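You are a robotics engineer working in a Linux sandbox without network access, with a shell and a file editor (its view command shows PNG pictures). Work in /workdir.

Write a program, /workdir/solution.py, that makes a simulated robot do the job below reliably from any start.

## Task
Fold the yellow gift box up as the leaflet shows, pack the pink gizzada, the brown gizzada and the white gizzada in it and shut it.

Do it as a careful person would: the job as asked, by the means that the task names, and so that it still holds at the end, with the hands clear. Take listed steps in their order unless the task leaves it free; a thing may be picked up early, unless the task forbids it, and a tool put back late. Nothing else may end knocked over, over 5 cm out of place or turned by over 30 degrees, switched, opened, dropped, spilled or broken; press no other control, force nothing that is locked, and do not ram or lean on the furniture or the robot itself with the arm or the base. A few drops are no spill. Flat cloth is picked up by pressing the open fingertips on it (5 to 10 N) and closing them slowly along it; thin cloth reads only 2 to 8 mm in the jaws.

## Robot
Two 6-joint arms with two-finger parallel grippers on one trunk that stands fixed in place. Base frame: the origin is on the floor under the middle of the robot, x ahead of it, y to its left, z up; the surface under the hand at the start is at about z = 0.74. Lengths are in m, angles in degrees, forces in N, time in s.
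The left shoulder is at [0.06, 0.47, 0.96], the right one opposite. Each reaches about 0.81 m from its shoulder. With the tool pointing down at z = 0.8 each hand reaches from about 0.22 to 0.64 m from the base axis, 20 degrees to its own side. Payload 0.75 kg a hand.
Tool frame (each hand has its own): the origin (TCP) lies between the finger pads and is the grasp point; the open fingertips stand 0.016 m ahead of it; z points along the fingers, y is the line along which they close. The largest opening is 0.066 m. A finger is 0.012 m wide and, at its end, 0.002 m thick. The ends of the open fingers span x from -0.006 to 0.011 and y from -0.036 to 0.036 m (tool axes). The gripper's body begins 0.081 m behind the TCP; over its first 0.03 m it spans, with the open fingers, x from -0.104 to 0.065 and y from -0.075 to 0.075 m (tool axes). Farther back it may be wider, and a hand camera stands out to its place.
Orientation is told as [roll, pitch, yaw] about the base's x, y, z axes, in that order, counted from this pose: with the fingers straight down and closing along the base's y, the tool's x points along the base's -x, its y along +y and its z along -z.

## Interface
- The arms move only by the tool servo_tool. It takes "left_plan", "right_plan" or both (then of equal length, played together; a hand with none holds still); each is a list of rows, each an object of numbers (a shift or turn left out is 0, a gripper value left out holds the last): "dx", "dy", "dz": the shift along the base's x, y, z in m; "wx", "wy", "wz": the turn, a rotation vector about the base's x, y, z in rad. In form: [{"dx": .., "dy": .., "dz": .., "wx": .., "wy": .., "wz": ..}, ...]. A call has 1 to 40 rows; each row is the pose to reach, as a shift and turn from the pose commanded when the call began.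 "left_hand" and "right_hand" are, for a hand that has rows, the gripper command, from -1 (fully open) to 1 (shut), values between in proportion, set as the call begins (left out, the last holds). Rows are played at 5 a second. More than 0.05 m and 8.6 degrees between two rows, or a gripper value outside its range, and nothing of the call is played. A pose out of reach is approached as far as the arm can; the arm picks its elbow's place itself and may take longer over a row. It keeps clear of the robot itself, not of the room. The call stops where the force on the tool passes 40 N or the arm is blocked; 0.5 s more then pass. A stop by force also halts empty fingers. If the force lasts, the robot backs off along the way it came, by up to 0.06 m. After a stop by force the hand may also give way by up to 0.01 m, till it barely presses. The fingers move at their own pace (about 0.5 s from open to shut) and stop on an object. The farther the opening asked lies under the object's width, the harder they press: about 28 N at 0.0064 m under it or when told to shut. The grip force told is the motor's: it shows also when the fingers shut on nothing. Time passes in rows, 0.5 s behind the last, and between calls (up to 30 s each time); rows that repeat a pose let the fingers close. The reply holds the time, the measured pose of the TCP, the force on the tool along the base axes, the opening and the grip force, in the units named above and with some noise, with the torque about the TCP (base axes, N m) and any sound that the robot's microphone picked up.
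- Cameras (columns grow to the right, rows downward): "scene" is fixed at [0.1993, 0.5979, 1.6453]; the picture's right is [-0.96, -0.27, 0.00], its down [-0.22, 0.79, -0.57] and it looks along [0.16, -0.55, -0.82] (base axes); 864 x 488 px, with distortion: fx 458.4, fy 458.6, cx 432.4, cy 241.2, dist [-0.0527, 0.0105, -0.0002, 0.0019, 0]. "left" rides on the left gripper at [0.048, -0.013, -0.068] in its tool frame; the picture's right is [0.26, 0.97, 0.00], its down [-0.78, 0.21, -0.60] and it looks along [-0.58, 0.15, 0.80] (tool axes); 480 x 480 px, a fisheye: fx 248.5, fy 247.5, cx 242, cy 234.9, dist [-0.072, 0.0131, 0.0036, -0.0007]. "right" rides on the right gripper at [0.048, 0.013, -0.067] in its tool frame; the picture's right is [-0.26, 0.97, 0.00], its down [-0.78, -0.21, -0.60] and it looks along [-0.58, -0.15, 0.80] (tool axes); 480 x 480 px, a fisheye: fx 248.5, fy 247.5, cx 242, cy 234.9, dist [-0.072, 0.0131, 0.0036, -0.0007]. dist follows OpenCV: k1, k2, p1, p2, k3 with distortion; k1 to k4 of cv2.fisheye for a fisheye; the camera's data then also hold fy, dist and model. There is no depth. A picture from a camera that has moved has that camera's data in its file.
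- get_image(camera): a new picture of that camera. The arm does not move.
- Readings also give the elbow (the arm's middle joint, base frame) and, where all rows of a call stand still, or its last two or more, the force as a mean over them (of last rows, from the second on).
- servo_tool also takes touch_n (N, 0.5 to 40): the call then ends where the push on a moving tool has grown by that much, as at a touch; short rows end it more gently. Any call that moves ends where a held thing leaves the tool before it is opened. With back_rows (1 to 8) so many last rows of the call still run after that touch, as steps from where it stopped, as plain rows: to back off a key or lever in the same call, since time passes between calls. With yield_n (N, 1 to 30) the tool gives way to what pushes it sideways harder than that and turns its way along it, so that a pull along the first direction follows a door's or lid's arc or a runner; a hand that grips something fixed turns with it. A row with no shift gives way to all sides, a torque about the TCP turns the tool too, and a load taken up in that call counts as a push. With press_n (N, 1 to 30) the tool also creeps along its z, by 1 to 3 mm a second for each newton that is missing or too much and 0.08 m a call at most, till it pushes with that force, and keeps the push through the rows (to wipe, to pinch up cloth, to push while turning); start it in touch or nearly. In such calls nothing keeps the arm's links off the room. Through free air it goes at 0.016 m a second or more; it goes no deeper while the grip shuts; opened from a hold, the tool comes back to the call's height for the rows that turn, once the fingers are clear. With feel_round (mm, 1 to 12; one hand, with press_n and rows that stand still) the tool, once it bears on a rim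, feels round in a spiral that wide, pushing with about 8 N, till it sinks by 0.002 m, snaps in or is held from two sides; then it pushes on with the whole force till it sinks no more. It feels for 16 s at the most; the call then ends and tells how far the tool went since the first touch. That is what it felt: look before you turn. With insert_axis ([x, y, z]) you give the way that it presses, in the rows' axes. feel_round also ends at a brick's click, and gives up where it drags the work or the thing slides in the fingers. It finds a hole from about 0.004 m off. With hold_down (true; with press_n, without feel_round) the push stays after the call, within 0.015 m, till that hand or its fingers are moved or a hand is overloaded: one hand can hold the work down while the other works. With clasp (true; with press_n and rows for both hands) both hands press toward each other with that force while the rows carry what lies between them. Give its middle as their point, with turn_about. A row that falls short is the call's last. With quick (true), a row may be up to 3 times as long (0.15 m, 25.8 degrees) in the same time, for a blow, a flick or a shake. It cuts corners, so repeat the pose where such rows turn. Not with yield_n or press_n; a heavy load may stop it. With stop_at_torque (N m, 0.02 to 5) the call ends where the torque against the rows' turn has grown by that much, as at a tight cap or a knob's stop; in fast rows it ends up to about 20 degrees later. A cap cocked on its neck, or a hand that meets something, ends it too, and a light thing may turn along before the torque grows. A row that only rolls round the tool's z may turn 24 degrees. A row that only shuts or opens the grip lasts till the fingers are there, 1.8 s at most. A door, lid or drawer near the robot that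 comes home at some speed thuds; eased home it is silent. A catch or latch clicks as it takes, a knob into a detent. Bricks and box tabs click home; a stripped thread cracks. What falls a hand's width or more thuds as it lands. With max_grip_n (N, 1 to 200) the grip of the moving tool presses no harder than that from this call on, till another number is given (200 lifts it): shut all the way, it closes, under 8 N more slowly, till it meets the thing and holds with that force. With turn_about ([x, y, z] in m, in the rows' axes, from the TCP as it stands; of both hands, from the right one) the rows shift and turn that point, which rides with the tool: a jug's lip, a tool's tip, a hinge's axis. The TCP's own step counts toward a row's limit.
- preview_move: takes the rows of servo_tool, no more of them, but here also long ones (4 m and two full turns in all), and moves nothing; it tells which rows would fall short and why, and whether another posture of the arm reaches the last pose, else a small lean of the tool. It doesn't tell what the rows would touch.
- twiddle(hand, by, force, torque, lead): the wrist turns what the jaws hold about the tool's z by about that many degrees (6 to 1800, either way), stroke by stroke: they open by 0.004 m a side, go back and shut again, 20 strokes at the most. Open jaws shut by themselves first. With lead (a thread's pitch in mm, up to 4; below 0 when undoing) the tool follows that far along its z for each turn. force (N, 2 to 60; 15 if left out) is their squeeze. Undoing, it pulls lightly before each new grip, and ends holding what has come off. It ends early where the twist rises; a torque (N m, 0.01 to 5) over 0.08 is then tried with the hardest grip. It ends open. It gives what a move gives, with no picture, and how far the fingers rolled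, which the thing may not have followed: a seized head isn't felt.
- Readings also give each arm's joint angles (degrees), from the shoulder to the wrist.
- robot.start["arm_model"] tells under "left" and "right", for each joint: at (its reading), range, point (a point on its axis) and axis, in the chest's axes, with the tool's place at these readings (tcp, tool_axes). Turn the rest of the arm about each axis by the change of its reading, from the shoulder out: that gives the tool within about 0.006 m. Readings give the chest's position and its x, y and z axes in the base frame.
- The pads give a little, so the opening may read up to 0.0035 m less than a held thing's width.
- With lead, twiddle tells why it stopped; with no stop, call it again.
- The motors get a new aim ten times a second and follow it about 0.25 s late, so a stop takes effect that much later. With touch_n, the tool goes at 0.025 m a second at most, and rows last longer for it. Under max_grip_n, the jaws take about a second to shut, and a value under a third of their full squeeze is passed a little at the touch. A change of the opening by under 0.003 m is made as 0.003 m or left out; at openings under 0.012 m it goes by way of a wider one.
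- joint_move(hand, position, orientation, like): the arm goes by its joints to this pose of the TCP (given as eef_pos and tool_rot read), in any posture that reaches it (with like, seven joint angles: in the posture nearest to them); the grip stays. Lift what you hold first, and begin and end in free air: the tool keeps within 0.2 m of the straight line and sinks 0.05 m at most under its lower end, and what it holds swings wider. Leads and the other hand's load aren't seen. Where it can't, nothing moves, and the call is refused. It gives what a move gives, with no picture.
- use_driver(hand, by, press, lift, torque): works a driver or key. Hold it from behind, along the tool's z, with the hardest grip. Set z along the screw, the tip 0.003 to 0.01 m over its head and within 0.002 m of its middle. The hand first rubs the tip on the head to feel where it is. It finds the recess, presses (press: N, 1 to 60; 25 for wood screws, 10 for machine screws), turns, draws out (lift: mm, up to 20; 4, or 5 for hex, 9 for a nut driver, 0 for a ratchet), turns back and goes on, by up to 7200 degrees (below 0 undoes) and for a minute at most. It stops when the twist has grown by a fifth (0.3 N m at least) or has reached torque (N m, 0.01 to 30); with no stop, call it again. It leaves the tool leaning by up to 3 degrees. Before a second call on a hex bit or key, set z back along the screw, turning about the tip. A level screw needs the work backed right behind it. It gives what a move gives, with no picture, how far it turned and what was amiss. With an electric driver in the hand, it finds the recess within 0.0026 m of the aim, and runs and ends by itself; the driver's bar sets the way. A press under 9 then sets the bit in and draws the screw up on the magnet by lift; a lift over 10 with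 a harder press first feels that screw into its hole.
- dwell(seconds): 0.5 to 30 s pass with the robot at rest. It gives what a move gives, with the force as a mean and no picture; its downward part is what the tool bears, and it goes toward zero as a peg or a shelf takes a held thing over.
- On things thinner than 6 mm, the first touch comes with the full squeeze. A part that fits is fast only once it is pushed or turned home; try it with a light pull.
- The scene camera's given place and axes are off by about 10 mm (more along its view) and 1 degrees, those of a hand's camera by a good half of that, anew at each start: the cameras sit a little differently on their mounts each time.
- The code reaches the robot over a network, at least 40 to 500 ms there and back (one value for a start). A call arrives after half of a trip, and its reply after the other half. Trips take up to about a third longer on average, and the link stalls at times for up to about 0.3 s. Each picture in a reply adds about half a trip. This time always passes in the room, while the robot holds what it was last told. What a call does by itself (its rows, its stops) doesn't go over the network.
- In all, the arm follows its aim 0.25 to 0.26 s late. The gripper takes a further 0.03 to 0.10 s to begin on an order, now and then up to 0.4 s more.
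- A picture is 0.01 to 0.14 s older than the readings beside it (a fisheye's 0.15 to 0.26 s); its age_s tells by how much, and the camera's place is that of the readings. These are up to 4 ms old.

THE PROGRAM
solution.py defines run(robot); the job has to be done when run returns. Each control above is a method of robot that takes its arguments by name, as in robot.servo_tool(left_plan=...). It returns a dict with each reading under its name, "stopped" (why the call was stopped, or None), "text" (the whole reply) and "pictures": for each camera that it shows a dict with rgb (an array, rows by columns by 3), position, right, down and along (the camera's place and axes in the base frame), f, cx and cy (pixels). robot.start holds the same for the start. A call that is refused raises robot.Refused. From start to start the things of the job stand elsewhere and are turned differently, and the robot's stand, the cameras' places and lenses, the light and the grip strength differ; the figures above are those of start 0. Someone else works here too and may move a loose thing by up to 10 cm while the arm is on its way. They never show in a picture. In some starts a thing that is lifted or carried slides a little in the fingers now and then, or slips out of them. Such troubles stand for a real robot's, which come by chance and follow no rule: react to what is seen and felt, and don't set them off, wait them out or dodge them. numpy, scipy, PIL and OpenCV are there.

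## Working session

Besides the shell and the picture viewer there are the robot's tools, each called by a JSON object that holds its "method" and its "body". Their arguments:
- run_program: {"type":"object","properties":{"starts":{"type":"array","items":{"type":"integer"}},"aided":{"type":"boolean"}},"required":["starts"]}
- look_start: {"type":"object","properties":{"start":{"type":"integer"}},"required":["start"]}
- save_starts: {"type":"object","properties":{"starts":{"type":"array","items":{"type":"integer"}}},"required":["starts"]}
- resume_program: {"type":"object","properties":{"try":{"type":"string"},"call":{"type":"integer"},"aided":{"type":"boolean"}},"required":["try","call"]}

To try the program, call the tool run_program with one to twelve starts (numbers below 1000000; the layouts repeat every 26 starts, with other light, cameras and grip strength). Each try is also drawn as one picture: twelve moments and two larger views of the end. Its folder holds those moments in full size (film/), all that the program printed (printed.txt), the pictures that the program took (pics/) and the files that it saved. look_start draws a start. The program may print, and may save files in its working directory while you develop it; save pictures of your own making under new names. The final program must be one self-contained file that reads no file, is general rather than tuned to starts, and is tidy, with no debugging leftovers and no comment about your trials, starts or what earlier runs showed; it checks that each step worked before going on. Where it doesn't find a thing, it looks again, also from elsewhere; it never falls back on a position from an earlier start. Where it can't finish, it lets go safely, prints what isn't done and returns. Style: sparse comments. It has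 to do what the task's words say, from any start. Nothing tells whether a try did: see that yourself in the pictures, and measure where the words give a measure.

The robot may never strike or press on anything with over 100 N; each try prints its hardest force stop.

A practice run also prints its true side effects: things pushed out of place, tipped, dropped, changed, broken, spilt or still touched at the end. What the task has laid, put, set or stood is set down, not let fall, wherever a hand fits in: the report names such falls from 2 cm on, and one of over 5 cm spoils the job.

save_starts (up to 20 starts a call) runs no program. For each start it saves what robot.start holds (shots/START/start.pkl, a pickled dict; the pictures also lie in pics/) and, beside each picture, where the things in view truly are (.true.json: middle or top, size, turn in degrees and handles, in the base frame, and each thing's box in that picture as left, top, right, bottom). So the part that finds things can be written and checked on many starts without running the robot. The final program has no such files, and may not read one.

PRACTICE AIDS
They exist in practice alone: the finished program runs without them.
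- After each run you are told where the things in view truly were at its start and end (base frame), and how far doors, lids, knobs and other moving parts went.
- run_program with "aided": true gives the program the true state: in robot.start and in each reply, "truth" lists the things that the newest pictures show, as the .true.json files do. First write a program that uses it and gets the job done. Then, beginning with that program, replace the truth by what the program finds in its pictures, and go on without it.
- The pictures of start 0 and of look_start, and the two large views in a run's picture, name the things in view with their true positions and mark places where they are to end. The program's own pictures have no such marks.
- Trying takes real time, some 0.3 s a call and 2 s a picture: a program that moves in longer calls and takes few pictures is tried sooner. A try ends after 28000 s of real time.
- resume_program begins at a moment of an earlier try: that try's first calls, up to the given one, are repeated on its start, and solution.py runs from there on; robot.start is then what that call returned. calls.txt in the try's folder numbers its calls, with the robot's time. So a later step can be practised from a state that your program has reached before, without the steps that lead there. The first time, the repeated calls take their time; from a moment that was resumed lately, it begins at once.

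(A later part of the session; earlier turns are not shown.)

```bash
cd /workdir && ls && wc -l core.py blank.py sight.py eyes.py ops.py main.py dev.py solution.py && cat solution.py && cat q.sh d.sh
```

```text
__pycache__
blank.py
cal_061.pkl
cal_062_start5.pkl
cal_062_start8.pkl
cam.py
core.py
d.sh
dev.py
eyes.py
fit22.pkl
geo.py
kin.py
lib.py
m.png
main.py
mont.py
old
ops.py
p.sh
pics
q.sh
rig.py
runs
shots
sight.py
solution.py
start0
t1.py
t10.py
t11.py
t2.py
t3.py
t4.py
t5.py
t6.py
t7.py
t8.py
t9.py
tab.py
vis.py
  286 core.py
   86 blank.py
  336 sight.py
  117 eyes.py
  426 ops.py
  274 main.py
  183 dev.py
    6 solution.py
 1714 total
import sys; sys.path.insert(0,'/workdir')
from dev import *
def run(robot):
    if robot is None:
        return dry(['j.__dict__.update(packed={},bench=352,station=395,edge=190,left=450,right=-500,cakes=dict(pink=vec(450,335),brown=vec(360,345),white=vec(450,-345)),leaflet=np.linspace((620,-200),(620,200),40)),setattr(j.box,"place",vec(352,0,-90)),j.stand_by(NAME),j.look()','setattr(j,"attempt",lambda *a:(print(j.task),Job.attempt(j,*a))),j.work(),j.spread(0,5),j.reseat_side(LEFT)'],None)
    whole(robot)
#!/bin/bash
cd /workdir; ./p.sh $1 ${2:-220} | grep -v "~" | sed 's/np.float64//g; s/  */ /g; s/\[ /[/g'
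cd /workdir; python3 -c "import solution; solution.run(None)" 2>&1 | tail -${1:-40}
```

```bash
cd /workdir && cat core.py blank.py
```

```text
from collections import Counter, namedtuple
from contextlib import suppress

import cv2
import numpy as np
from scipy.optimize import least_squares
from scipy.spatial import cKDTree
from scipy.spatial.transform import Rotation

LEFT, RIGHT = -1, 1
NAME = {LEFT: 'left', RIGHT: 'right'}
TABLE = 740.
ZERO = np.zeros(3)


class Trouble(Exception):
    pass


class Slipped(Trouble):
    pass


# ---------------------------------------------------------------- geometry (mm, degrees, N)

def vec(*v):
    return np.array(v, float)


def norm(v):
    return np.linalg.norm(v, axis=-1)


def sin(a):
    return np.sin(np.radians(a))


def cos(a):
    return np.cos(np.radians(a))


def wrap(a):
    return (a + 180) % 360 - 180


def about(axis, a):
    c, s, i, j = cos(a), sin(a), (axis + 1) % 3, (axis + 2) % 3
    R = np.eye(3)
    R[i, i], R[i, j], R[j, i], R[j, j] = c, -s, s, c
    return R


def exp_rot(v):
    return Rotation.from_rotvec(np.radians(v)).as_matrix()


def log_rot(R):
    return np.degrees(Rotation.from_matrix(R).as_rotvec())


# ---------------------------------------------------------------- arms

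DOWN = np.diag([-1., 1, -1])
FLANGE = np.array([[0, 0, 1.], [0, 1, 0], [-1, 0, 0]])
TIP, MOUNT = vec(2.5, 0, 16), vec(44.8, 12.8, -83.2)
UPPER, FORE, HAND = vec(60, 0, 300), 300., 199.7
LIMITS = np.array([[-175, -100, 4, -175, 6, -175], [175, 69, 175, 175, 124, 175]])
STIFFNESS = np.radians([80, 230, 200, 40, 70, 20]) * 1000
SAG = vec(0, .155, .15, .4, .4, 0)
FRICTION, FRICTION_BY_LOAD = vec(.27, .17, .44, .18, .17, .25), vec(0, .068, 0, 0, 0, 0)

# a pose of the fingertips, with the force and moment that they are to exert there
Way = namedtuple('Way', 'p R force moment', defaults=(ZERO, ZERO))


def shoulder(k):
    return vec(60, -470 * k, 960)


def chain(k, q):
    p, R, axes, joints = shoulder(k), np.eye(3), [], []
    links = (ZERO, UPPER, (FORE, 0, 0), ZERO, ZERO, (HAND, 0, 0))
    for axis, sign, angle, link in zip((2, 1, 1, 0, 1, 0), (k, 1, 1, k, 1, k), q - vec(0, 0, 90, 0, 0, 0), links):
        axes.append(R[:, axis] * sign)
        joints.append(p)
        R = R @ about(axis, sign * angle)
        p = p + R @ link
    R = R @ FLANGE
    return p + R @ TIP, R, np.array(axes), np.array(joints)


def inverse(k, p, R):
    w = p - R @ TIP - HAND * R[:, 2] - shoulder(k)
    r, d, upper = norm(w[:2]), norm(w), norm(UPPER)
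    bend = np.arccos(np.clip((upper ** 2 + d * d - FORE ** 2) / (2 * upper * d), -1, 1))
    u = np.pi / 2 - np.arctan2(w[2], r) - bend
    swing, dip = np.degrees([np.arctan2(w[1], w[0]), np.arctan2(upper * np.cos(u) - w[2], r - upper * np.sin(u))])
    lift = np.degrees(u - np.arctan2(UPPER[0], UPPER[2]))
    M = (about(2, swing) @ about(1, dip)).T @ R @ FLANGE.T
    a, b, c = np.degrees([np.arctan2(M[1, 0], -M[2, 0]), np.arccos(np.clip(M[0, 0], -1, 1)), np.arctan2(M[0, 1], M[0, 2])])
    return vec(k * swing, lift, dip - lift + 90, k * a, b, k * c)


def gravity_load(R, axes, joints):
    fore = (joints[3] - joints[2]) / FORE
    mass = vec(0, .8, .32, .41, .12, .75)
    centre = np.array([joints[0], joints[1] + .65 * (joints[2] - joints[1]), joints[2] + 100 * fore,
                       joints[2] + 250 * fore, joints[3] + 40 * R[:, 2], joints[3] + R @ (-12, 0, 110)])
    lever = np.array([mass[j:] @ (centre[j:] - joints[j]) for j in range(6)])
    return (np.cross(lever, (0, 0, -9.81e-3)) * axes).sum(1)


def read_pose(reply, k):
    R = Rotation.from_euler('xyz', reply[NAME[k] + '_tool_rot'], degrees=True).as_matrix() @ DOWN
    return 1000 * vec(*reply[NAME[k] + '_eef_pos']) + R @ TIP, R


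def true_pose(k, q, errors):
    """Pose of the fingertips at joint readings q; errors: 6 joint zeros, 3 of the base, 6 of the camera's mount."""
    p, R = chain(k, q + errors[:6])[:2]
    return p + errors[6:9], R


def picture_axes(picture):
    return Rotation.from_matrix(np.column_stack([picture[axis] for axis in ('right', 'down', 'along')])).as_matrix()


class Arm:
    droop = trim = np.zeros(6)

    def __init__(self, k, reply):
        self.k, self.errors = k, np.zeros(15)
        self.lens = read_pose(reply, k)[1].T @ picture_axes(reply['pictures'][NAME[k]])
        self.read(reply)
        self.forget()

    def read(self, reply):
        self.q = inverse(self.k, *read_pose(reply, self.k))
        self.width = 1000 * reply[NAME[self.k] + '_width']

    def forget(self):
        self.goal, self.heading, self.synchronised = self.q, np.zeros(6), False
        self.command = self.aim(self.pose())

    def pose(self):
        return Way(*true_pose(self.k, self.q, self.errors))

    def camera(self, q, errors):
        p, R = true_pose(self.k, q, errors)
        return p + R @ (MOUNT * (1, self.k, 1) + errors[9:12]), R @ exp_rot(errors[12:]) @ self.lens

    def fingertip(self, finger):
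        """Lowest corner of a fingertip; finger is 1 or -1 along the closing line, mirrored for the left hand."""
        p, R = self.pose()[:2]
        return p + R @ (-6 * np.sign(R[2, 0]), self.k * finger * self.width / 2, 0)

    def target(self):
        return Way(*true_pose(self.k, self.goal, self.errors), *self.load)

    def solve(self, way):
        return inverse(self.k, way.p - self.errors[6:9], way.R) - self.errors[:6]

    def margin(self, way):
        q = self.solve(way)
        return np.minimum(q - LIMITS[0], LIMITS[1] - q).min()

    def prepare(self, way, firm):
        """Unless the hand is to press on something, joints that have stuck off their goal set out from where they are."""
        self.trim = np.clip(self.trim + .7 * (self.goal - self.q), -2, 2) * firm
        if norm(way.force) < 1 and not firm:
            self.goal = np.where(abs(self.q - self.goal) > .2, self.q, self.goal)

    def aim(self, way):
        """The pose to command so that the soft joints come to rest at way and exert its force."""
        q = self.solve(way)
        self.heading = np.clip(self.heading + (q - self.goal) / .1, -1, 1)
        self.goal, self.load = q, way[2:]
        p, R, axes, joints = chain(self.k, q)
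        weight = gravity_load(R, axes, joints)
        torque = np.cross(axes, p - joints) @ way.force + axes @ way.moment
        slack = self.heading * (FRICTION + FRICTION_BY_LOAD * abs(weight))
        return chain(self.k, q + slack + self.droop + self.trim - SAG * weight + torque / STIFFNESS)[:2]

    def swing(self, a, b):
        """Ways along the line from a to b, turned as by even motion of the joints, which keeps the wrist in range."""
        qa, qb = self.solve(a), self.solve(b)
        steps = np.linspace(0, 1, 3 + int(abs(qb - qa).max() / 12))[1:]
        return [Way(a.p + (b.p - a.p) * t, true_pose(self.k, qa + (qb - qa) * t, self.errors)[1]) for t in steps]


def between(a, b, t):
    mix = lambda u, v: u + (v - u) * t
    return Way(mix(a.p, b.p), exp_rot(log_rot(b.R @ a.R.T) * t) @ a.R, mix(a.force, b.force), mix(a.moment, b.moment))


class Rig:
    def __init__(self, robot):
        self.robot, self.reply = robot, robot.start
        self.arm = {k: Arm(k, robot.start) for k in NAME}
        self.clicks = 0

    def call(self, control, **arguments):
        try:
            self.reply = getattr(self.robot, control)(**arguments)
        except self.robot.Refused as refusal:
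            raise Trouble(f'a move was refused ({refusal})') from None
        self.clicks += 'click' in self.reply['text']
        for arm in self.arm.values():
            arm.read(self.reply)

    def synchronise(self, hands):
        """Rows count from the commanded pose, which is known exactly only after an absolute move."""
        for k in hands:
            arm = self.arm[k]
            if not arm.synchronised:
                now, arm.goal = arm.pose(), arm.q
                p, R = arm.aim(Way(now.p + (0, 0, 5), now.R))
                rpy = Rotation.from_matrix(R @ DOWN).as_euler('xyz', degrees=True)
                self.call('joint_move', hand=NAME[k], position=list((p - R @ TIP) / 1000), orientation=list(rpy))
                arm.command, arm.synchronised = (p, R), True

    def move(self, paths, speed=120, turn=35, rest=0, opening=None, grip=None, firm=()):
        """Plays each hand's way or list of ways; opening (mm) goes to all the hands that move, or by hand.

        The hands in firm make up for what they fell short by in their last move."""
        legs, ends = {}, {}
        for k, path in paths.items():
            legs[k] = [self.arm[k].target()] + (path if isinstance(path, list) else [path])
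            ends[k] = np.cumsum([0] + [max(norm(b.p - a.p) / speed, norm(log_rot(b.R @ a.R.T)) / turn,
                                           norm(b.force - a.force) / 25, 1e-3) for a, b in zip(legs[k], legs[k][1:])])
        n = int(np.ceil(5 * max(t[-1] for t in ends.values())))
        ways = {}
        for k, leg in legs.items():
            at = np.interp(np.linspace(0, ends[k][-1], n + 1)[1:-1], ends[k], range(len(leg)))
            ways[k] = [between(leg[int(t)], leg[int(t) + 1], t % 1) for t in at] + leg[-1:]
        for k in ways:
            if min(map(self.arm[k].margin, ways[k])) <= 0:
                raise Trouble(f'the {NAME[k]} hand cannot reach there')
        for k in ways:
            self.arm[k].prepare(ways[k][0], k in firm)
        rows = {k: [self.arm[k].aim(w) for w in ways[k] + ways[k][-1:] * rest] for k in ways}
        rows = self.refine(rows)
        options = {} if grip is None else {'max_grip_n': grip}
        if opening is not None:
            for k, width in (opening if isinstance(opening, dict) else dict.fromkeys(rows, opening)).items():
                options[NAME[k] + '_hand'] = float(np.clip(1 - width / 33, -1, 1))
        for i in range(0, max(map(len, rows.values())), 40):
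            self.play({k: x[i:i + 40] for k, x in rows.items()}, dict(options))

    def refine(self, rows):
        """Splits the steps that are too long for one row."""
        steps = {k: [Way(*pose) for pose in [self.arm[k].command] + rows[k]] for k in rows}
        steps = {k: list(zip(w, w[1:])) for k, w in steps.items()}
        parts = np.max([[1 + int(max(norm(log_rot(b.R @ a.R.T)) / 8.3, norm(b.p - a.p) / 46)) for a, b in s]
                        for s in steps.values()], axis=0)
        return {k: [between(a, b, (i + 1) / n)[:2] for (a, b), n in zip(s, parts) for i in range(n)] for k, s in steps.items()}

    def play(self, rows, options):
        for k, poses in rows.items():
            p0, R0 = self.arm[k].command
            steps = [np.r_[(p - R @ TIP - p0 + R0 @ TIP) / 1000, np.radians(log_rot(R @ R0.T))] for p, R in poses]
            options[NAME[k] + '_plan'] = [dict(zip(('dx', 'dy', 'dz', 'wx', 'wy', 'wz'), s.tolist())) for s in steps]
        self.call('servo_tool', **options)
        for k, poses in rows.items():
            self.arm[k].command = poses[-1]
        if self.reply['stopped'] or 'out of reach' in self.reply['text']:
            for arm in self.arm.values():
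                arm.forget()
            why = self.reply['stopped'] or 'out of reach'
            raise (Slipped if 'left the tool' in why else Trouble)(f'a move was cut short ({why})')

    def travel(self, goals, over, opening=None):
        """Goes up to a height over the table, across, and down to each hand's way."""
        paths = {}
        for k, goal in goals.items():
            a, b = (Way(vec(*w.p[:2], max(w.p[2], TABLE + over)), w.R) for w in (self.arm[k].target(), goal))
            paths[k] = [a] + self.arm[k].swing(a, b) + [goal]
        self.move(paths, speed=150, turn=36, opening=opening, grip=None if opening is None else 200)
        for arm in map(self.arm.get, goals):
            arm.droop = arm.droop + .3 * np.clip(arm.goal - arm.q, -.5, .5) * (SAG > 0)

    def jaws(self, hands, opening, grip=None, rest=3):
        self.move({k: self.arm[k].target() for k in hands}, opening=opening, grip=grip, rest=rest)

    def wait(self, seconds):
        self.call('dwell', seconds=seconds)
from core import *

# ---------------------------------------------------------------- the box (x along it, y toward the lid)

CARD = 3.
WALL_Y, SIDE_X, EAR_X, WING_X, WALL, LID, TOP, INNER = 51.6, 108.2, 105., 97., 48., 99.5, 6.9, 46.


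def mirrored(half):
    return half + [(-x, y) for x, y in half[::-1]]


# panel: (the panel that carries it, a point of its crease, the crease's axis and sense, outline on the flat blank)
PANELS = {
    'floor': (None, (0, 0), 0, 1, mirrored([(108.2, -51.6), (108.2, 51.6)])),
    'F': ('floor', (0, -51.6), 0, -1, mirrored([(5, -90.5), (11.5, -99.6), (105, -99.6), (105, -51.6)])),
    'B': ('floor', (0, 51.6), 0, 1, mirrored([(105, 51.6), (105, 99.6)])),
    'L': ('B', (0, 99.6), 0, 1, mirrored([(97, 99.6), (97, 199.1)])),
    'T': ('L', (0, 199.1), 0, 1, mirrored([(92.4, 199.1), (92.4, 222), (86, 236), (73, 241.5)])),
}
for side, sign in (('l', LEFT), ('r', RIGHT)):
    for part, carrier, crease, shape in (
            ('fe', 'F', 105, [(105, -97), (127, -97), (152, -81.7), (152, -57), (147, -52.5), (105, -52.5)]),
            ('be', 'B', 105, [(105, 52.5), (147, 52.5), (152, 57), (152, 81.7), (127, 97), (105, 97)]),
            ('w', 'L', 97, [(97, 102), (112, 107.7), (126, 125), (136.4, 148), (136.4, 178.4), (97, 194)]),
            ('o', 'floor', 108.2, [(108.2, -51.6), (156.3, -51.6), (156.3, 51.6), (108.2, 51.6)]),
            ('t', side + 'o', 156.3, [(156.3, -48.5), (163.2, -48.5), (163.2, 48.5), (156.3, 48.5)]),
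            ('i', side + 't', 163.2, [(163.2, -48.5), (209, -46), (209, -9), (212, -9), (212, 9), (209, 9), (209, 46), (163.2, 48.5)])):
        PANELS[side + part] = (carrier, (sign * crease, 0), 1, -sign, [(sign * x, y) for x, y in shape[::sign]])
HINGES = list(PANELS)[1:]


def folded(angle):
    """For each panel, the turn and shift that take it from the flat blank to its place."""
    poses = {'floor': (np.eye(3), ZERO)}
    for name in HINGES:
        carrier, point, axis, sense, _ = PANELS[name]
        (R, t), turn, point = poses[carrier], about(axis, sense * angle[name]), vec(*point, CARD / 2)
        poses[name] = R @ turn, t + R @ (point - turn @ point)
    return poses


class Frame:
    """A place on the table: x, y and yaw."""

    def __init__(self, *place):
        self.place = vec(*place)

    @property
    def yaw(self):
        return self.place[2]

    def world(self, p):
        return p @ about(2, self.yaw).T + vec(*self.place[:2], TABLE)

    def local(self, p):
        return (p - vec(*self.place[:2], TABLE)) @ about(2, self.yaw)

    def way(self, k, p, facing=0, tilt=0, lean=0, finger=0, force=ZERO, corner=True):
        """A way in the box's frame, told for the right hand and mirrored for the left.

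        facing: bearing of the camera's side of the hand; tilt: slope of the closing line; lean: turn about that line.
        p and force belong to the lowest corner of a fingertip that lies finger mm along the closing line."""
        R = about(2, facing) @ about(0, tilt) @ about(1, lean) @ np.diag([1., -1, -1])
        arm = R @ vec(np.clip(lean, -6, 6) * corner, finger, 0)
        M = about(2, self.yaw) @ np.diag([k, 1., 1])
        force = M @ force
        return Way(self.world((p - arm) * vec(k, 1, 1)), M @ R @ np.diag([1., k, 1]), force, np.cross(M @ arm, force))


class Box(Frame):
    def __init__(self):
        super().__init__(0, 0, 0)
        self.angle = dict.fromkeys(HINGES, 0.)

    def point(self, panel, p, **angles):
        R, t = folded({**self.angle, **angles})[panel]
        return R @ p + t

    def grasp(self, k, panel, x, y, bearing, back=0, force=ZERO, **angles):
        """A way with the pads on both faces of a panel; x, y and the bearing of the wrist are told on the flat blank."""
        turn, shift = folded({**self.angle, **angles})[panel]
        R = turn @ about(2, bearing) @ np.array([[0, 0, -1.], [1, 0, 0], [0, -1, 0]])
        p = turn @ vec(x, y, CARD / 2) + shift - back * R[:, 2]
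        M = about(2, self.yaw) @ np.diag([k, 1., 1])
        return Way(self.world(p * vec(k, 1, 1)), M @ R @ np.diag([1., k, 1]), M @ force)
```

```bash
cd /workdir && cat sight.py eyes.py
```

```text
from blank import *

# ---------------------------------------------------------------- pictures


def along_outline(corners, step):
    """Points along a closed outline, with the direction in which it runs there."""
    points, directions = [], []
    for a, b in zip(corners, np.roll(corners, -1, 0)):
        n = max(round(norm(b - a) / step), 1)
        points += [a + (b - a) * (i + .5) / n for i in range(n)]
        directions += [(b - a) / norm(b - a)] * n
    return np.array(points), np.array(directions)


OUTLINES = [along_outline(np.array([(x, y, CARD / 2) for x, y in panel[4]]), 4) for panel in PANELS.values()]
RIM, RIM_DIRECTION = map(np.concatenate, zip(*OUTLINES))
RIM_PANEL = np.repeat(range(len(PANELS)), [len(points) for points, _ in OUTLINES])
RIM_SPLITS = np.flatnonzero(np.diff(RIM_PANEL)) + 1
FINGER = vec((-8, -2, 2), (8, -2, 2), (8, 4, 2), (-17, -2, -100), (16, 13, -28), (32, 27, -56), (32, 29, -75), (22, 29, -100))


def gripper_balls(way, width):
    """Centres and radii of balls that cover a gripper."""
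    balls = [(0, s * (width / 2 + y), z, r) for s in (-1, 1) for y, z, r in ((3, -10, 10), (8, -30, 17), (13, -55, 27), (15, -80, 27))]
    balls += [(-5, y, -107, 29) for y in (-55, -20, 20, 55)] + [(44, y, -97, 21) for y in (-12, 12)]
    balls += [(-84, 0, -128, 35), (-50, 0, -135, 25), (0, 0, -140, 40), (0, 0, -180, 45), (0, 0, -220, 45)]
    balls = np.array(balls, float)
    return balls[:, :3] @ way.R.T + way.p, balls[:, 3]


def sample(image, pixels):
    flat = pixels.reshape(-1, pixels.shape[-2], 2).astype(np.float32)
    return cv2.remap(image, flat, None, cv2.INTER_LINEAR).reshape(pixels.shape[:-1] + image.shape[2:])


def shifted(camera, by):
    return camera[0] + by[:3], exp_rot(by[3:]) @ camera[1]


class View:
    """A picture of a hand's camera. Its evidence is 1 on card, -1 on the background and 0 where the robot may hide either."""

    def __init__(self, picture, arms, k):
        self.k, self.q, self.picture = k, arms[k].q, picture
        self.camera = arms[k].camera(self.q, arms[k].errors)
        self.rgb = cv2.GaussianBlur(picture['rgb'].astype(np.float32), (0, 0), .7)
        red, green, blue = np.moveaxis(self.rgb, 2, 0)
        self.yellow = green - (red + 2 * blue) / 3
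        card = (self.yellow > .17 * red + 1) & (red > 1.4 * blue) & (red > 55)
        self.open = self.unhidden(arms)
        self.evidence = np.where(card, 1, -1. * ((red > 95) & (red > .85 * blue))).astype(np.float32) * self.open

    def unhidden(self, arms):
        mask = np.zeros(self.yellow.shape, np.uint8)
        cv2.circle(mask, (round(self.picture['cx']), round(self.picture['cy'])), 245, 1, -1)
        cv2.rectangle(mask, (0, 0), (mask.shape[1] - 1, mask.shape[0] - 1), 0, 3)
        p, R = arms[self.k].pose()[:2]
        for side in (-1, 1):
            corners = (FINGER + (0, arms[self.k].width / 2, 0)) * (1, side, 1) @ R.T + p
            points = np.linspace(corners[:, None], corners[None], 5).reshape(-1, 3)
            cv2.fillConvexPoly(mask, cv2.convexHull(self.project(points).astype(np.int32)), 0)
        return mask

    def project(self, points, camera=None):
        p, R = camera or self.camera
        x, y, z = np.moveaxis((points - p) @ R, -1, 0)
        r, lens = np.hypot(x, y) + 1e-9, self.picture
        t = np.minimum(np.arctan2(r, z), 1.5)
        scale = t * np.polyval([*lens['dist'][::-1], 1], t * t) / r
        return np.stack([x * scale * lens['f'] + lens['cx'], y * scale * lens['fy'] + lens['cy']], -1)

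    def rim(self, box):
        """The outlines of the panels' faces that are turned to the camera, on the flat blank."""
        eye = box.local(self.camera[0])
        faces = [np.sign((eye - t) @ R[:, 2] - CARD / 2) for R, t in folded(box.angle).values()]
        return RIM + np.outer(np.array(faces)[RIM_PANEL], (0, 0, CARD / 2))

    def silhouette(self, pixels):
        mask = np.zeros(self.yellow.shape, np.uint8)
        for outline in np.split(np.round(pixels * 8).astype(np.int32), RIM_SPLITS):
            cv2.fillPoly(mask, [outline], 1, shift=3)
        return mask

    def cover(self, box):
        return self.silhouette(self.project(placed(box, RIM, RIM_PANEL)))

    def score(self, box):
        return cv2.sumElems(self.evidence * self.cover(box))[0]

    def edges(self, box, reach, camera=None):
        """Pairs points on the box's silhouette with the edges of card that lie within reach (pixels) of them."""
        rim = self.rim(box)
        pixels = self.project(placed(box, rim, RIM_PANEL), camera)
        run = self.project(placed(box, rim + RIM_DIRECTION, RIM_PANEL), camera) - pixels
        normal = run[:, ::-1] * (1, -1) / (norm(run)[:, None] + 1e-9)
        mask = cv2.morphologyEx(self.silhouette(pixels), cv2.MORPH_CLOSE, np.ones((3, 3))).astype(np.float32)
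        sides = sample(mask, pixels[:, None] + normal[:, None] * vec(-4, -2, 2, 4)[:, None])
        outward = sides @ vec(.5, .5, -.5, -.5)
        index = np.flatnonzero((abs(outward) > .85) & (norm(run) > .15))
        pixels, normal = pixels[index], normal[index] * np.sign(outward[index])[:, None]
        if not len(index):
            return Edges(rim[index], index, pixels, normal)
        steps = np.arange(-reach - 4, reach + 4.1, .5)
        line = pixels[:, None] + normal[:, None] * steps[:, None]
        yellow, evidence = sample(self.yellow, line), sample(self.evidence, line)
        at = np.arange(8, len(steps) - 8)
        drop = lambda i: np.take_along_axis(yellow, i - 2, 1) - np.take_along_axis(yellow, i + 2, 1)
        strength = drop(at[None]) * (evidence[:, at - 4] > .6) * (evidence[:, at + 8] < -.6)
        best = at[strength.argmax(1)][:, None]
        before, peak, after = (drop(best + i)[:, 0] for i in (-1, 0, 1))
        found = (strength.max(1) > 8) & (peak >= np.maximum(before, after))
        offset = steps[best[:, 0]] + .25 * (after - before) / (2 * peak - before - after + 1e-6)
        return Edges(rim[index][found], RIM_PANEL[index][found], (pixels + normal * offset[:, None])[found], normal[found])

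    def misfit(self, box, edges, camera=None):
        return ((self.project(placed(box, edges.points, edges.panel), camera) - edges.pixels) * edges.normal).sum(1)


Edges = namedtuple('Edges', 'points panel pixels normal')


def placed(box, points, panel):
    turns, shifts = map(np.array, zip(*folded(box.angle).values()))
    return box.world(np.einsum('nij,nj->ni', turns[panel], points) + shifts[panel])


def changed(box, place=ZERO, **angles):
    other = Box()
    other.place, other.angle = box.place + place, {**box.angle, **angles}
    return other


def climb(views, box, steps):
    """Shifts and turns the box till it covers the card in the pictures best."""
    best = sum(view.score(box) for view in views)
    moves = np.r_[np.eye(3), -np.eye(3)] * (1, 1, .4)
    for step in steps:
        while True:
            trials = [changed(box, step * move) for move in moves]
            scores = [sum(view.score(trial) for view in views) for trial in trials]
            if max(scores) <= best:
                break
            best, box = max(scores), trials[np.argmax(scores)]
    return best, box


def search(views, box):
    """Finds the box wherever it stands on the table."""
    starts = []
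    for x, y, yaw in np.mgrid[300:560:80, -160:161:80, -180:180:30].reshape(3, -1).T:
        trial = changed(box, vec(x, y, yaw) - box.place)
        starts.append((sum(view.score(trial) for view in views), trial))
    starts.sort(key=lambda start: -start[0])
    return max((climb(views, trial, (24, 12, 6)) for _, trial in starts[:12]), key=lambda found: found[0])[1]


def agreement(views, box):
    """The share of the pixels on and around the box's silhouette that are as they should be."""
    right = wrong = 0
    for view in views:
        cover = view.cover(box)
        sign = view.evidence * (2. * cover - 1)
        near = cv2.dilate(cover, np.ones((25, 25))) - cv2.erode(cover, np.ones((25, 25))) > 0
        right, wrong = right + (sign[near] > 0).sum(), wrong + (sign[near] < 0).sum()
    return right / (right + wrong + 1)


def robustly(residuals, x, count, scale, trust=.2, rounds=4):
    """Least squares in which the first count residuals may be outliers; gives the solution and its information."""
    for _ in range(rounds):
        r = residuals(x)
        J = np.column_stack([(residuals(x + step) - r) / .01 for step in .01 * np.eye(len(x))])
        weight = np.ones(len(r))
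        weight[:count] = trust / scale ** 2 / (1 + (r[:count] / scale) ** 2)
        information = J.T * weight @ J
        x = x - np.linalg.solve(information, J.T @ (weight * r))
    return x, information


def locate(views, box, hinges):
    """Fits the box to the pictures; the given hinges may be anywhere, the others are near their last angles."""
    expected, box = box.angle, climb(views, box, (8, 4, 2))[1]
    for _ in range(2 * bool(hinges)):
        for name in hinges:
            trials = [changed(box, **{name: a}) for a in (box.angle[name], *range(-60 if name[-1] == 'e' else -8, 150, 4))]
            box = max(trials, key=lambda t: sum(v.score(t) for v in views) - 3 * abs(t.angle[name] - expected[name]))
        box = climb(views, box, (4, 2))[1]
    spread = np.r_[10, 10, 5, [15 if name in hinges else 2 for name in HINGES], np.tile(np.repeat([.8, .15], 3), len(views))]

    def unpack(x):
        cameras = [shifted(view.camera, by) for view, by in zip(views, x[3 + len(HINGES):].reshape(-1, 6))]
        return changed(box, x[:3], **{name: box.angle[name] + by for name, by in zip(HINGES, x[3:])}), cameras

    def residuals(x):
        trial, cameras = unpack(x)
        return np.concatenate([v.misfit(trial, e, c) for v, e, c in zip(views, edges, cameras)] + [x / spread])
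    x = np.zeros(len(spread))
    for reach in (7, 4, 2):
        trial, cameras = unpack(x)
        edges = [view.edges(trial, reach, camera) for view, camera in zip(views, cameras)]
        x = robustly(residuals, x, sum(len(e.panel) for e in edges), max(reach / 4, .6), rounds=2)[0]
    return unpack(x)[0]


def sight(view, box):
    """Where the camera truly was as seen from the flat blank, with the covariance of that; None if it can't be told."""
    box = climb([view], box, (12, 6, 3))[1]
    x = np.zeros(6)
    for reach in (20, 14, 9, 5, 3, 2):
        edges = view.edges(box, reach, shifted(view.camera, x))
        if len(edges.panel) < 60:
            return None
        residuals = lambda x: np.r_[view.misfit(box, edges, shifted(view.camera, x)), x / (20, 20, 20, 5, 5, 5)]
        x, information = robustly(residuals, x, len(edges.panel), max(reach / 4, .6))
    if (abs(residuals(x)[:-6]) < 1).mean() < .75:
        return None
    p, R = shifted(view.camera, x)
    turn = np.kron(np.eye(2), about(2, -box.yaw))
    return Sighting(view.k, view.q, box.local(p), about(2, -box.yaw) @ R, turn @ np.linalg.inv(information) @ turn.T)


Sighting = namedtuple('Sighting', 'k q p R covariance')
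ERROR_SPREAD = np.repeat([2.5, 7, 7, .6], [6, 3, 3, 3])
MODEL_SPREAD = np.repeat([.6, .1], 3)


def fit_arms(arms, sightings, place):
    """Sets the arms' errors from sightings of the blank; gives its place and how ill each sighting fits."""
    whiten = [np.linalg.inv(np.linalg.cholesky(s.covariance + np.diag(MODEL_SPREAD ** 2))) for s in sightings]

    def residuals(x):
        errors, frame, r = dict(zip(NAME, x[:30].reshape(2, 15))), Frame(*x[30:]), []
        for s, W in zip(sightings, whiten):
            p, R = arms[s.k].camera(s.q, errors[s.k])
            r.append(W @ np.r_[frame.local(p) - s.p, log_rot(about(2, -frame.yaw) @ R @ s.R.T)])
        return np.r_[np.ravel(r), x[:30] / np.tile(ERROR_SPREAD, 2), (x[30:] - place) / 200]
    x, count = np.r_[np.zeros(30), place], 6 * len(sightings)
    for scale in (100, 10, 3):
        x = robustly(residuals, x, count, scale, scale ** 2, 2)[0]
    arms[LEFT].errors, arms[RIGHT].errors = x[:30].reshape(2, 15)
    return x[30:], norm(residuals(x)[:count].reshape(-1, 6))


# ---------------------------------------------------------------- the table and what else is on it

CAKES = 'pink', 'brown', 'white'
CAKE_TOP = 15.5


def grid(low, high, step, height):
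    x, y = np.mgrid[low[0]:high[0]:step, low[1]:high[1]:step]
    return np.stack([x, y, np.full(x.shape, TABLE + height)], -1)


def gap(points, others):
    """How far each point is from the nearest of the others, as seen from above."""
    return cKDTree(np.array(others)[:, :2]).query(np.array(points)[..., :2])[0]


def plan_view(view, points, slant):
    """The picture's colours at points of a level plane, and where it shows them no more aslant than slant."""
    pixels, ray = view.project(points), view.camera[0] - points
    return sample(view.rgb, pixels), (sample(255 * view.open, pixels) > 250) & (ray[..., 2] > cos(slant) * norm(ray))


def yellowness(rgb):
    return rgb @ vec(-1 / 3, 1, -2 / 3) / (rgb[..., 0] + 20)


def find_cakes(views, leaflet, low=(170, -560), high=(780, 560), step=2., height=0):
    """The gizzadas' middles by colour: each is a filling with a crust all round it that is yellower, or less blue."""
    points = grid(low, high, step, height + CAKE_TOP)
    total, count, colour = np.zeros((*points.shape[:2], 2)), np.full((*points.shape[:2], 1), 1e-3), np.zeros(points.shape)
    disc = cv2.getStructuringElement(cv2.MORPH_ELLIPSE, (int(20 / step) * 2 + 1,) * 2)
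    for view in views:
        rgb, seen = plan_view(view, points, 56)
        tint = cv2.GaussianBlur(np.dstack([yellowness(rgb), -np.log(rgb[..., 2] + 20) / 4]), (0, 0), 1.3 / step)
        at = lambda r, a: cv2.warpAffine(tint, vec((1, 0, r * cos(a) / step), (0, 1, r * sin(a) / step)), seen.shape[::-1])
        rise = np.sort([np.clip(at(21.5, a) - at(14.5, a), -.05, .1) for a in range(0, 360, 24)], axis=0)
        weight = (cv2.erode(seen.astype(np.uint8), disc, borderValue=0) / norm(view.camera[0] - points) ** 2 * 1e5)[..., None]
        total += weight * rise[1:9].mean(0)
        count += weight
        colour += weight * cv2.GaussianBlur(rgb, (0, 0), 6 / step)
    ring, rgb = cv2.GaussianBlur(total / count, (0, 0), 1.5 / step), colour / count
    ring[gap(points, leaflet) < 10] = 0
    (red, green, blue), tint = np.moveaxis(rgb, 2, 0), yellowness(rgb)
    scores = {'pink': ring[..., 0] * (tint < -.12) * (green < .82 * red) * (red > 70),
              'white': .6 * ring[..., 1] * (green > .82 * red) * (blue > .6 * red) * (red > 100),
              'brown': ring[..., 0] * (tint > -.12) * (green < .82 * red) * (red > 70)}
    cakes = {}
    for name, score in scores.items():
        for other in cakes.values():
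            score[norm(points[..., :2] - other) < 30] = 0
        at = np.unravel_index(score.argmax(), score.shape)
        distance = norm(points - points[at])
        if score[at] > .02: print('   cake', name, round(score[at], 3), points[at], rgb[at].round(), round(tint[at], 2), 'next', round(score[distance > 30].max(), 3))
        if score[at] > .028:
            peak = np.maximum(score - .7 * score[at], 0) * (distance < 10)
            cakes[name] = np.tensordot(peak, points[..., :2], 2) / peak.sum()
    return cakes


def table_bounds(views):
    """The x of the table's near edge, and the y up to which it is seen to the right and to the left."""
    points = grid((120, -560), (600, 560), 4., 0)
    seen_by, wood = np.zeros((2, *points.shape[:2]))
    for view in views:
        rgb, seen = plan_view(view, points, 55)
        red, green, blue = np.moveaxis(rgb, 2, 0)
        seen_by += seen
        wood += seen & (red > 70) & (green < .8 * red) & (yellowness(rgb) < .14)
    wood = cv2.morphologyEx((wood > .4 * seen_by).astype(np.uint8), cv2.MORPH_OPEN, np.ones((7, 7)))
    x, y = points[wood.sum(1) > 25, 0, 0], points[0, wood.sum(0) > 25, 1]
    if not len(x) or not len(y):
        raise Trouble('the table is not to be made out')
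    return x.min(), y.min(), y.max()


def find_leaflet(views, box):
    """Points of the table that the leaflet stands on or hides: yellow drawings off the blank, and the white round them."""
    points = grid((480, -480), (860, 480), 4., 0)
    votes = np.zeros((3, *points.shape[:2]))
    for view in views:
        rgb, seen = plan_view(view, points, 68)
        card = sample(view.evidence, view.project(points)) > .5
        votes += np.array([np.ones_like(seen), card, (rgb[..., 1] > .84 * rgb[..., 0]) & (rgb[..., 0] > 90)]) * seen
    card, white = votes[1:] > votes[0] / 2
    blank = np.zeros(card.shape, np.uint8)
    cells = (placed(box, RIM, RIM_PANEL) - points[0, 0])[:, 1::-1] / 4
    cv2.fillConvexPoly(blank, cv2.convexHull(cells.astype(np.int32)), 1)
    bare = cv2.dilate(blank, np.ones((5, 5))) == 0
    drawings = cv2.morphologyEx((card & bare).astype(np.uint8), cv2.MORPH_OPEN, np.ones((9, 9)))
    near = cv2.distanceTransform(1 - drawings, cv2.DIST_L2, 3) < 20
    sheet = cv2.morphologyEx((near & bare & (white | card)).astype(np.uint8), cv2.MORPH_OPEN, np.ones((5, 5)))
    return points[::2, ::2][sheet[::2, ::2] > 0][:, :2]
from sight import *

BASE = Frame(0, 0, -90)
# facing, tilt, lean and the camera's distance
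GAZES = ((0, 0, 15, 330), (0, 0, 50, 290), (-45, 0, 35, 290), (-90, 0, 10, 300), (-90, -30, 10, 280), (-135, -25, -15, 280),
         (0, 30, 25, 280), (0, -25, 25, 280), (45, 10, 20, 290), (90, 20, -10, 300), (90, 45, 0, 260), (90, 15, -35, 280),
         (0, 0, 62, 250), (0, 0, 25, 220))
# the fingertips' place to the side and ahead, facing and lean
GLANCES = (330, 470, 90, -25), (300, 330, 0, -10), (200, 520, 90, -35), (420, 400, 45, -15), (300, 400, -90, -10), (150, 330, 0, 10)
LOOKOUTS = ((145, 20, 205), 26), ((125, -15, 230), 15), ((175, 20, 205), 38)


class Eyes(Rig):
    def __init__(self, robot):
        super().__init__(robot)
        self.box, self.cakes = Box(), {}
        self.leaflet = np.linspace((590, -500), (590, 500), 100)

    def note(self, tag=''):
        pass

    def view(self, k):
        return View(self.robot.get_image(camera=NAME[k])['pictures'][NAME[k]], self.arm, k)

    def views(self, hands):
        self.move({k: self.arm[k].target() for k in hands})
        return [self.view(k) for k in hands]

    def room(self, k, way, width=66):
        """How far a hand would be from the robot's stand, the leaflet and its joints' stops (a degree counts as 2 mm)."""
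        centres, radii = gripper_balls(way, width)
        x, z = centres[:, 0], centres[:, 2]
        free = np.minimum(np.maximum(x - 195, z - 890), gap(centres, self.leaflet) + .3 * (z - TABLE)) - radii
        return min(free.min(), 2 * self.arm[k].margin(way))

    def gaze(self, k, target, facing, tilt, lean, distance):
        """A way from which the hand's camera sees target, drawn in toward the shoulder where it must be."""
        R = BASE.way(k, ZERO, facing, tilt, lean).R
        off = np.interp(R[2, 2], (-.85, -.5), (12, -3))
        p = target - R @ (distance * vec(-sin(off), 0, cos(off)) + MOUNT * (1, k, 1))
        ways = (Way(p + (x, -k * y, 0), R) for x, y in sorted(np.mgrid[-90:91:30, 0:151:30].reshape(2, -1).T, key=norm))
        return next((way for way in ways if self.room(k, way) > 18), None)

    def stand_by(self, hands):
        self.travel({k: BASE.way(k, (370, 400, 210), 0, 0, 10) for k in hands}, 150, opening=66)

    def find_box(self):
        for side, ahead in ((150, 400), (220, 330), (150, 470)):
            self.travel({k: BASE.way(k, (side, ahead, 270), 0, 0, 22) for k in NAME}, 270, opening=66)
            views = self.views(NAME)
            box = search(views, self.box)
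            if agreement(views, box) > .7:
                self.box = box
                return
        raise Trouble('the box is not to be found')

    def calibrate(self):
        """Finds the errors of both arms from many sightings of the flat blank; gives the pictures."""
        for _ in range(3):
            self.find_box()
            views, sightings = [], []
            for k in NAME:
                self.stand_by([-k])
                for way in filter(None, [self.gaze(k, self.box.world(vec(0, 40, 0)), *gaze) for gaze in GAZES]):
                    self.travel({k: way}, 0)
                    views += self.views([k])
                    sightings += filter(None, [sight(views[-1], self.box)])
                self.stand_by([k])
            if min(sum(s.k == k for s in sightings) for k in NAME) < 9:
                continue
            self.box.place, misfits = fit_arms(self.arm, sightings, self.box.place)
            print('   misfits', misfits.round(1), [a.errors.round(1) for a in self.arm.values()])
            if (misfits > 5).sum() <= 2:
                for view in views:
                    view.camera = self.arm[view.k].camera(view.q, self.arm[view.k].errors)
                return views
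        raise Trouble('the pictures of the blank do not agree')

    def glance(self, side, ahead, facing, lean):
        self.travel({k: BASE.way(k, (side, ahead, 230), facing, 0, lean) for k in NAME}, 230, opening=66)
        return self.views(NAME)

    def survey(self, views):
        """Finds the table's edges, the leaflet and the gizzadas."""
        leaflet = find_leaflet(views, self.box)
        if len(leaflet) > 50:
            self.leaflet = leaflet
        glances = [view for glance in GLANCES[:2] for view in self.glance(*glance)]
        self.edge, self.right, self.left = table_bounds(views + glances)
        self.cakes = find_cakes(views + glances, self.leaflet)
        print('   table', self.edge, self.right, self.left, 'leaflet', self.leaflet.min(0), self.leaflet.max(0))
        for name in CAKES:
            if name not in self.cakes:
                self.seek(name)

    def seek(self, name):
        for glance in GLANCES:
            found = find_cakes(self.glance(*glance), self.leaflet)
            if name in found:
                self.cakes[name] = found[name]
                return
        raise Trouble(f'the {name} gizzada is not to be found')

    def observe(self, hands, hinges):
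        """Brings the box's place and angles up to date; gives the pictures."""
        for p, lean in LOOKOUTS:
            self.travel({k: Frame(*self.box.place[:2], -90).way(k, p, 0, 0, lean) for k in hands}, 0, opening=66)
            self.synchronise(hands)
            views = self.views(hands)
            for free, moved in ((hinges, False), (hinges, True), (HINGES, False)):
                box = locate(views, search(views, self.box) if moved else self.box, free)
                print('   agreement', round(agreement(views, box), 3))
                if agreement(views, box) > .92:
                    self.box = box
                    self.note('looked')
                    return views
        raise Trouble('the box does not look as it should')
```

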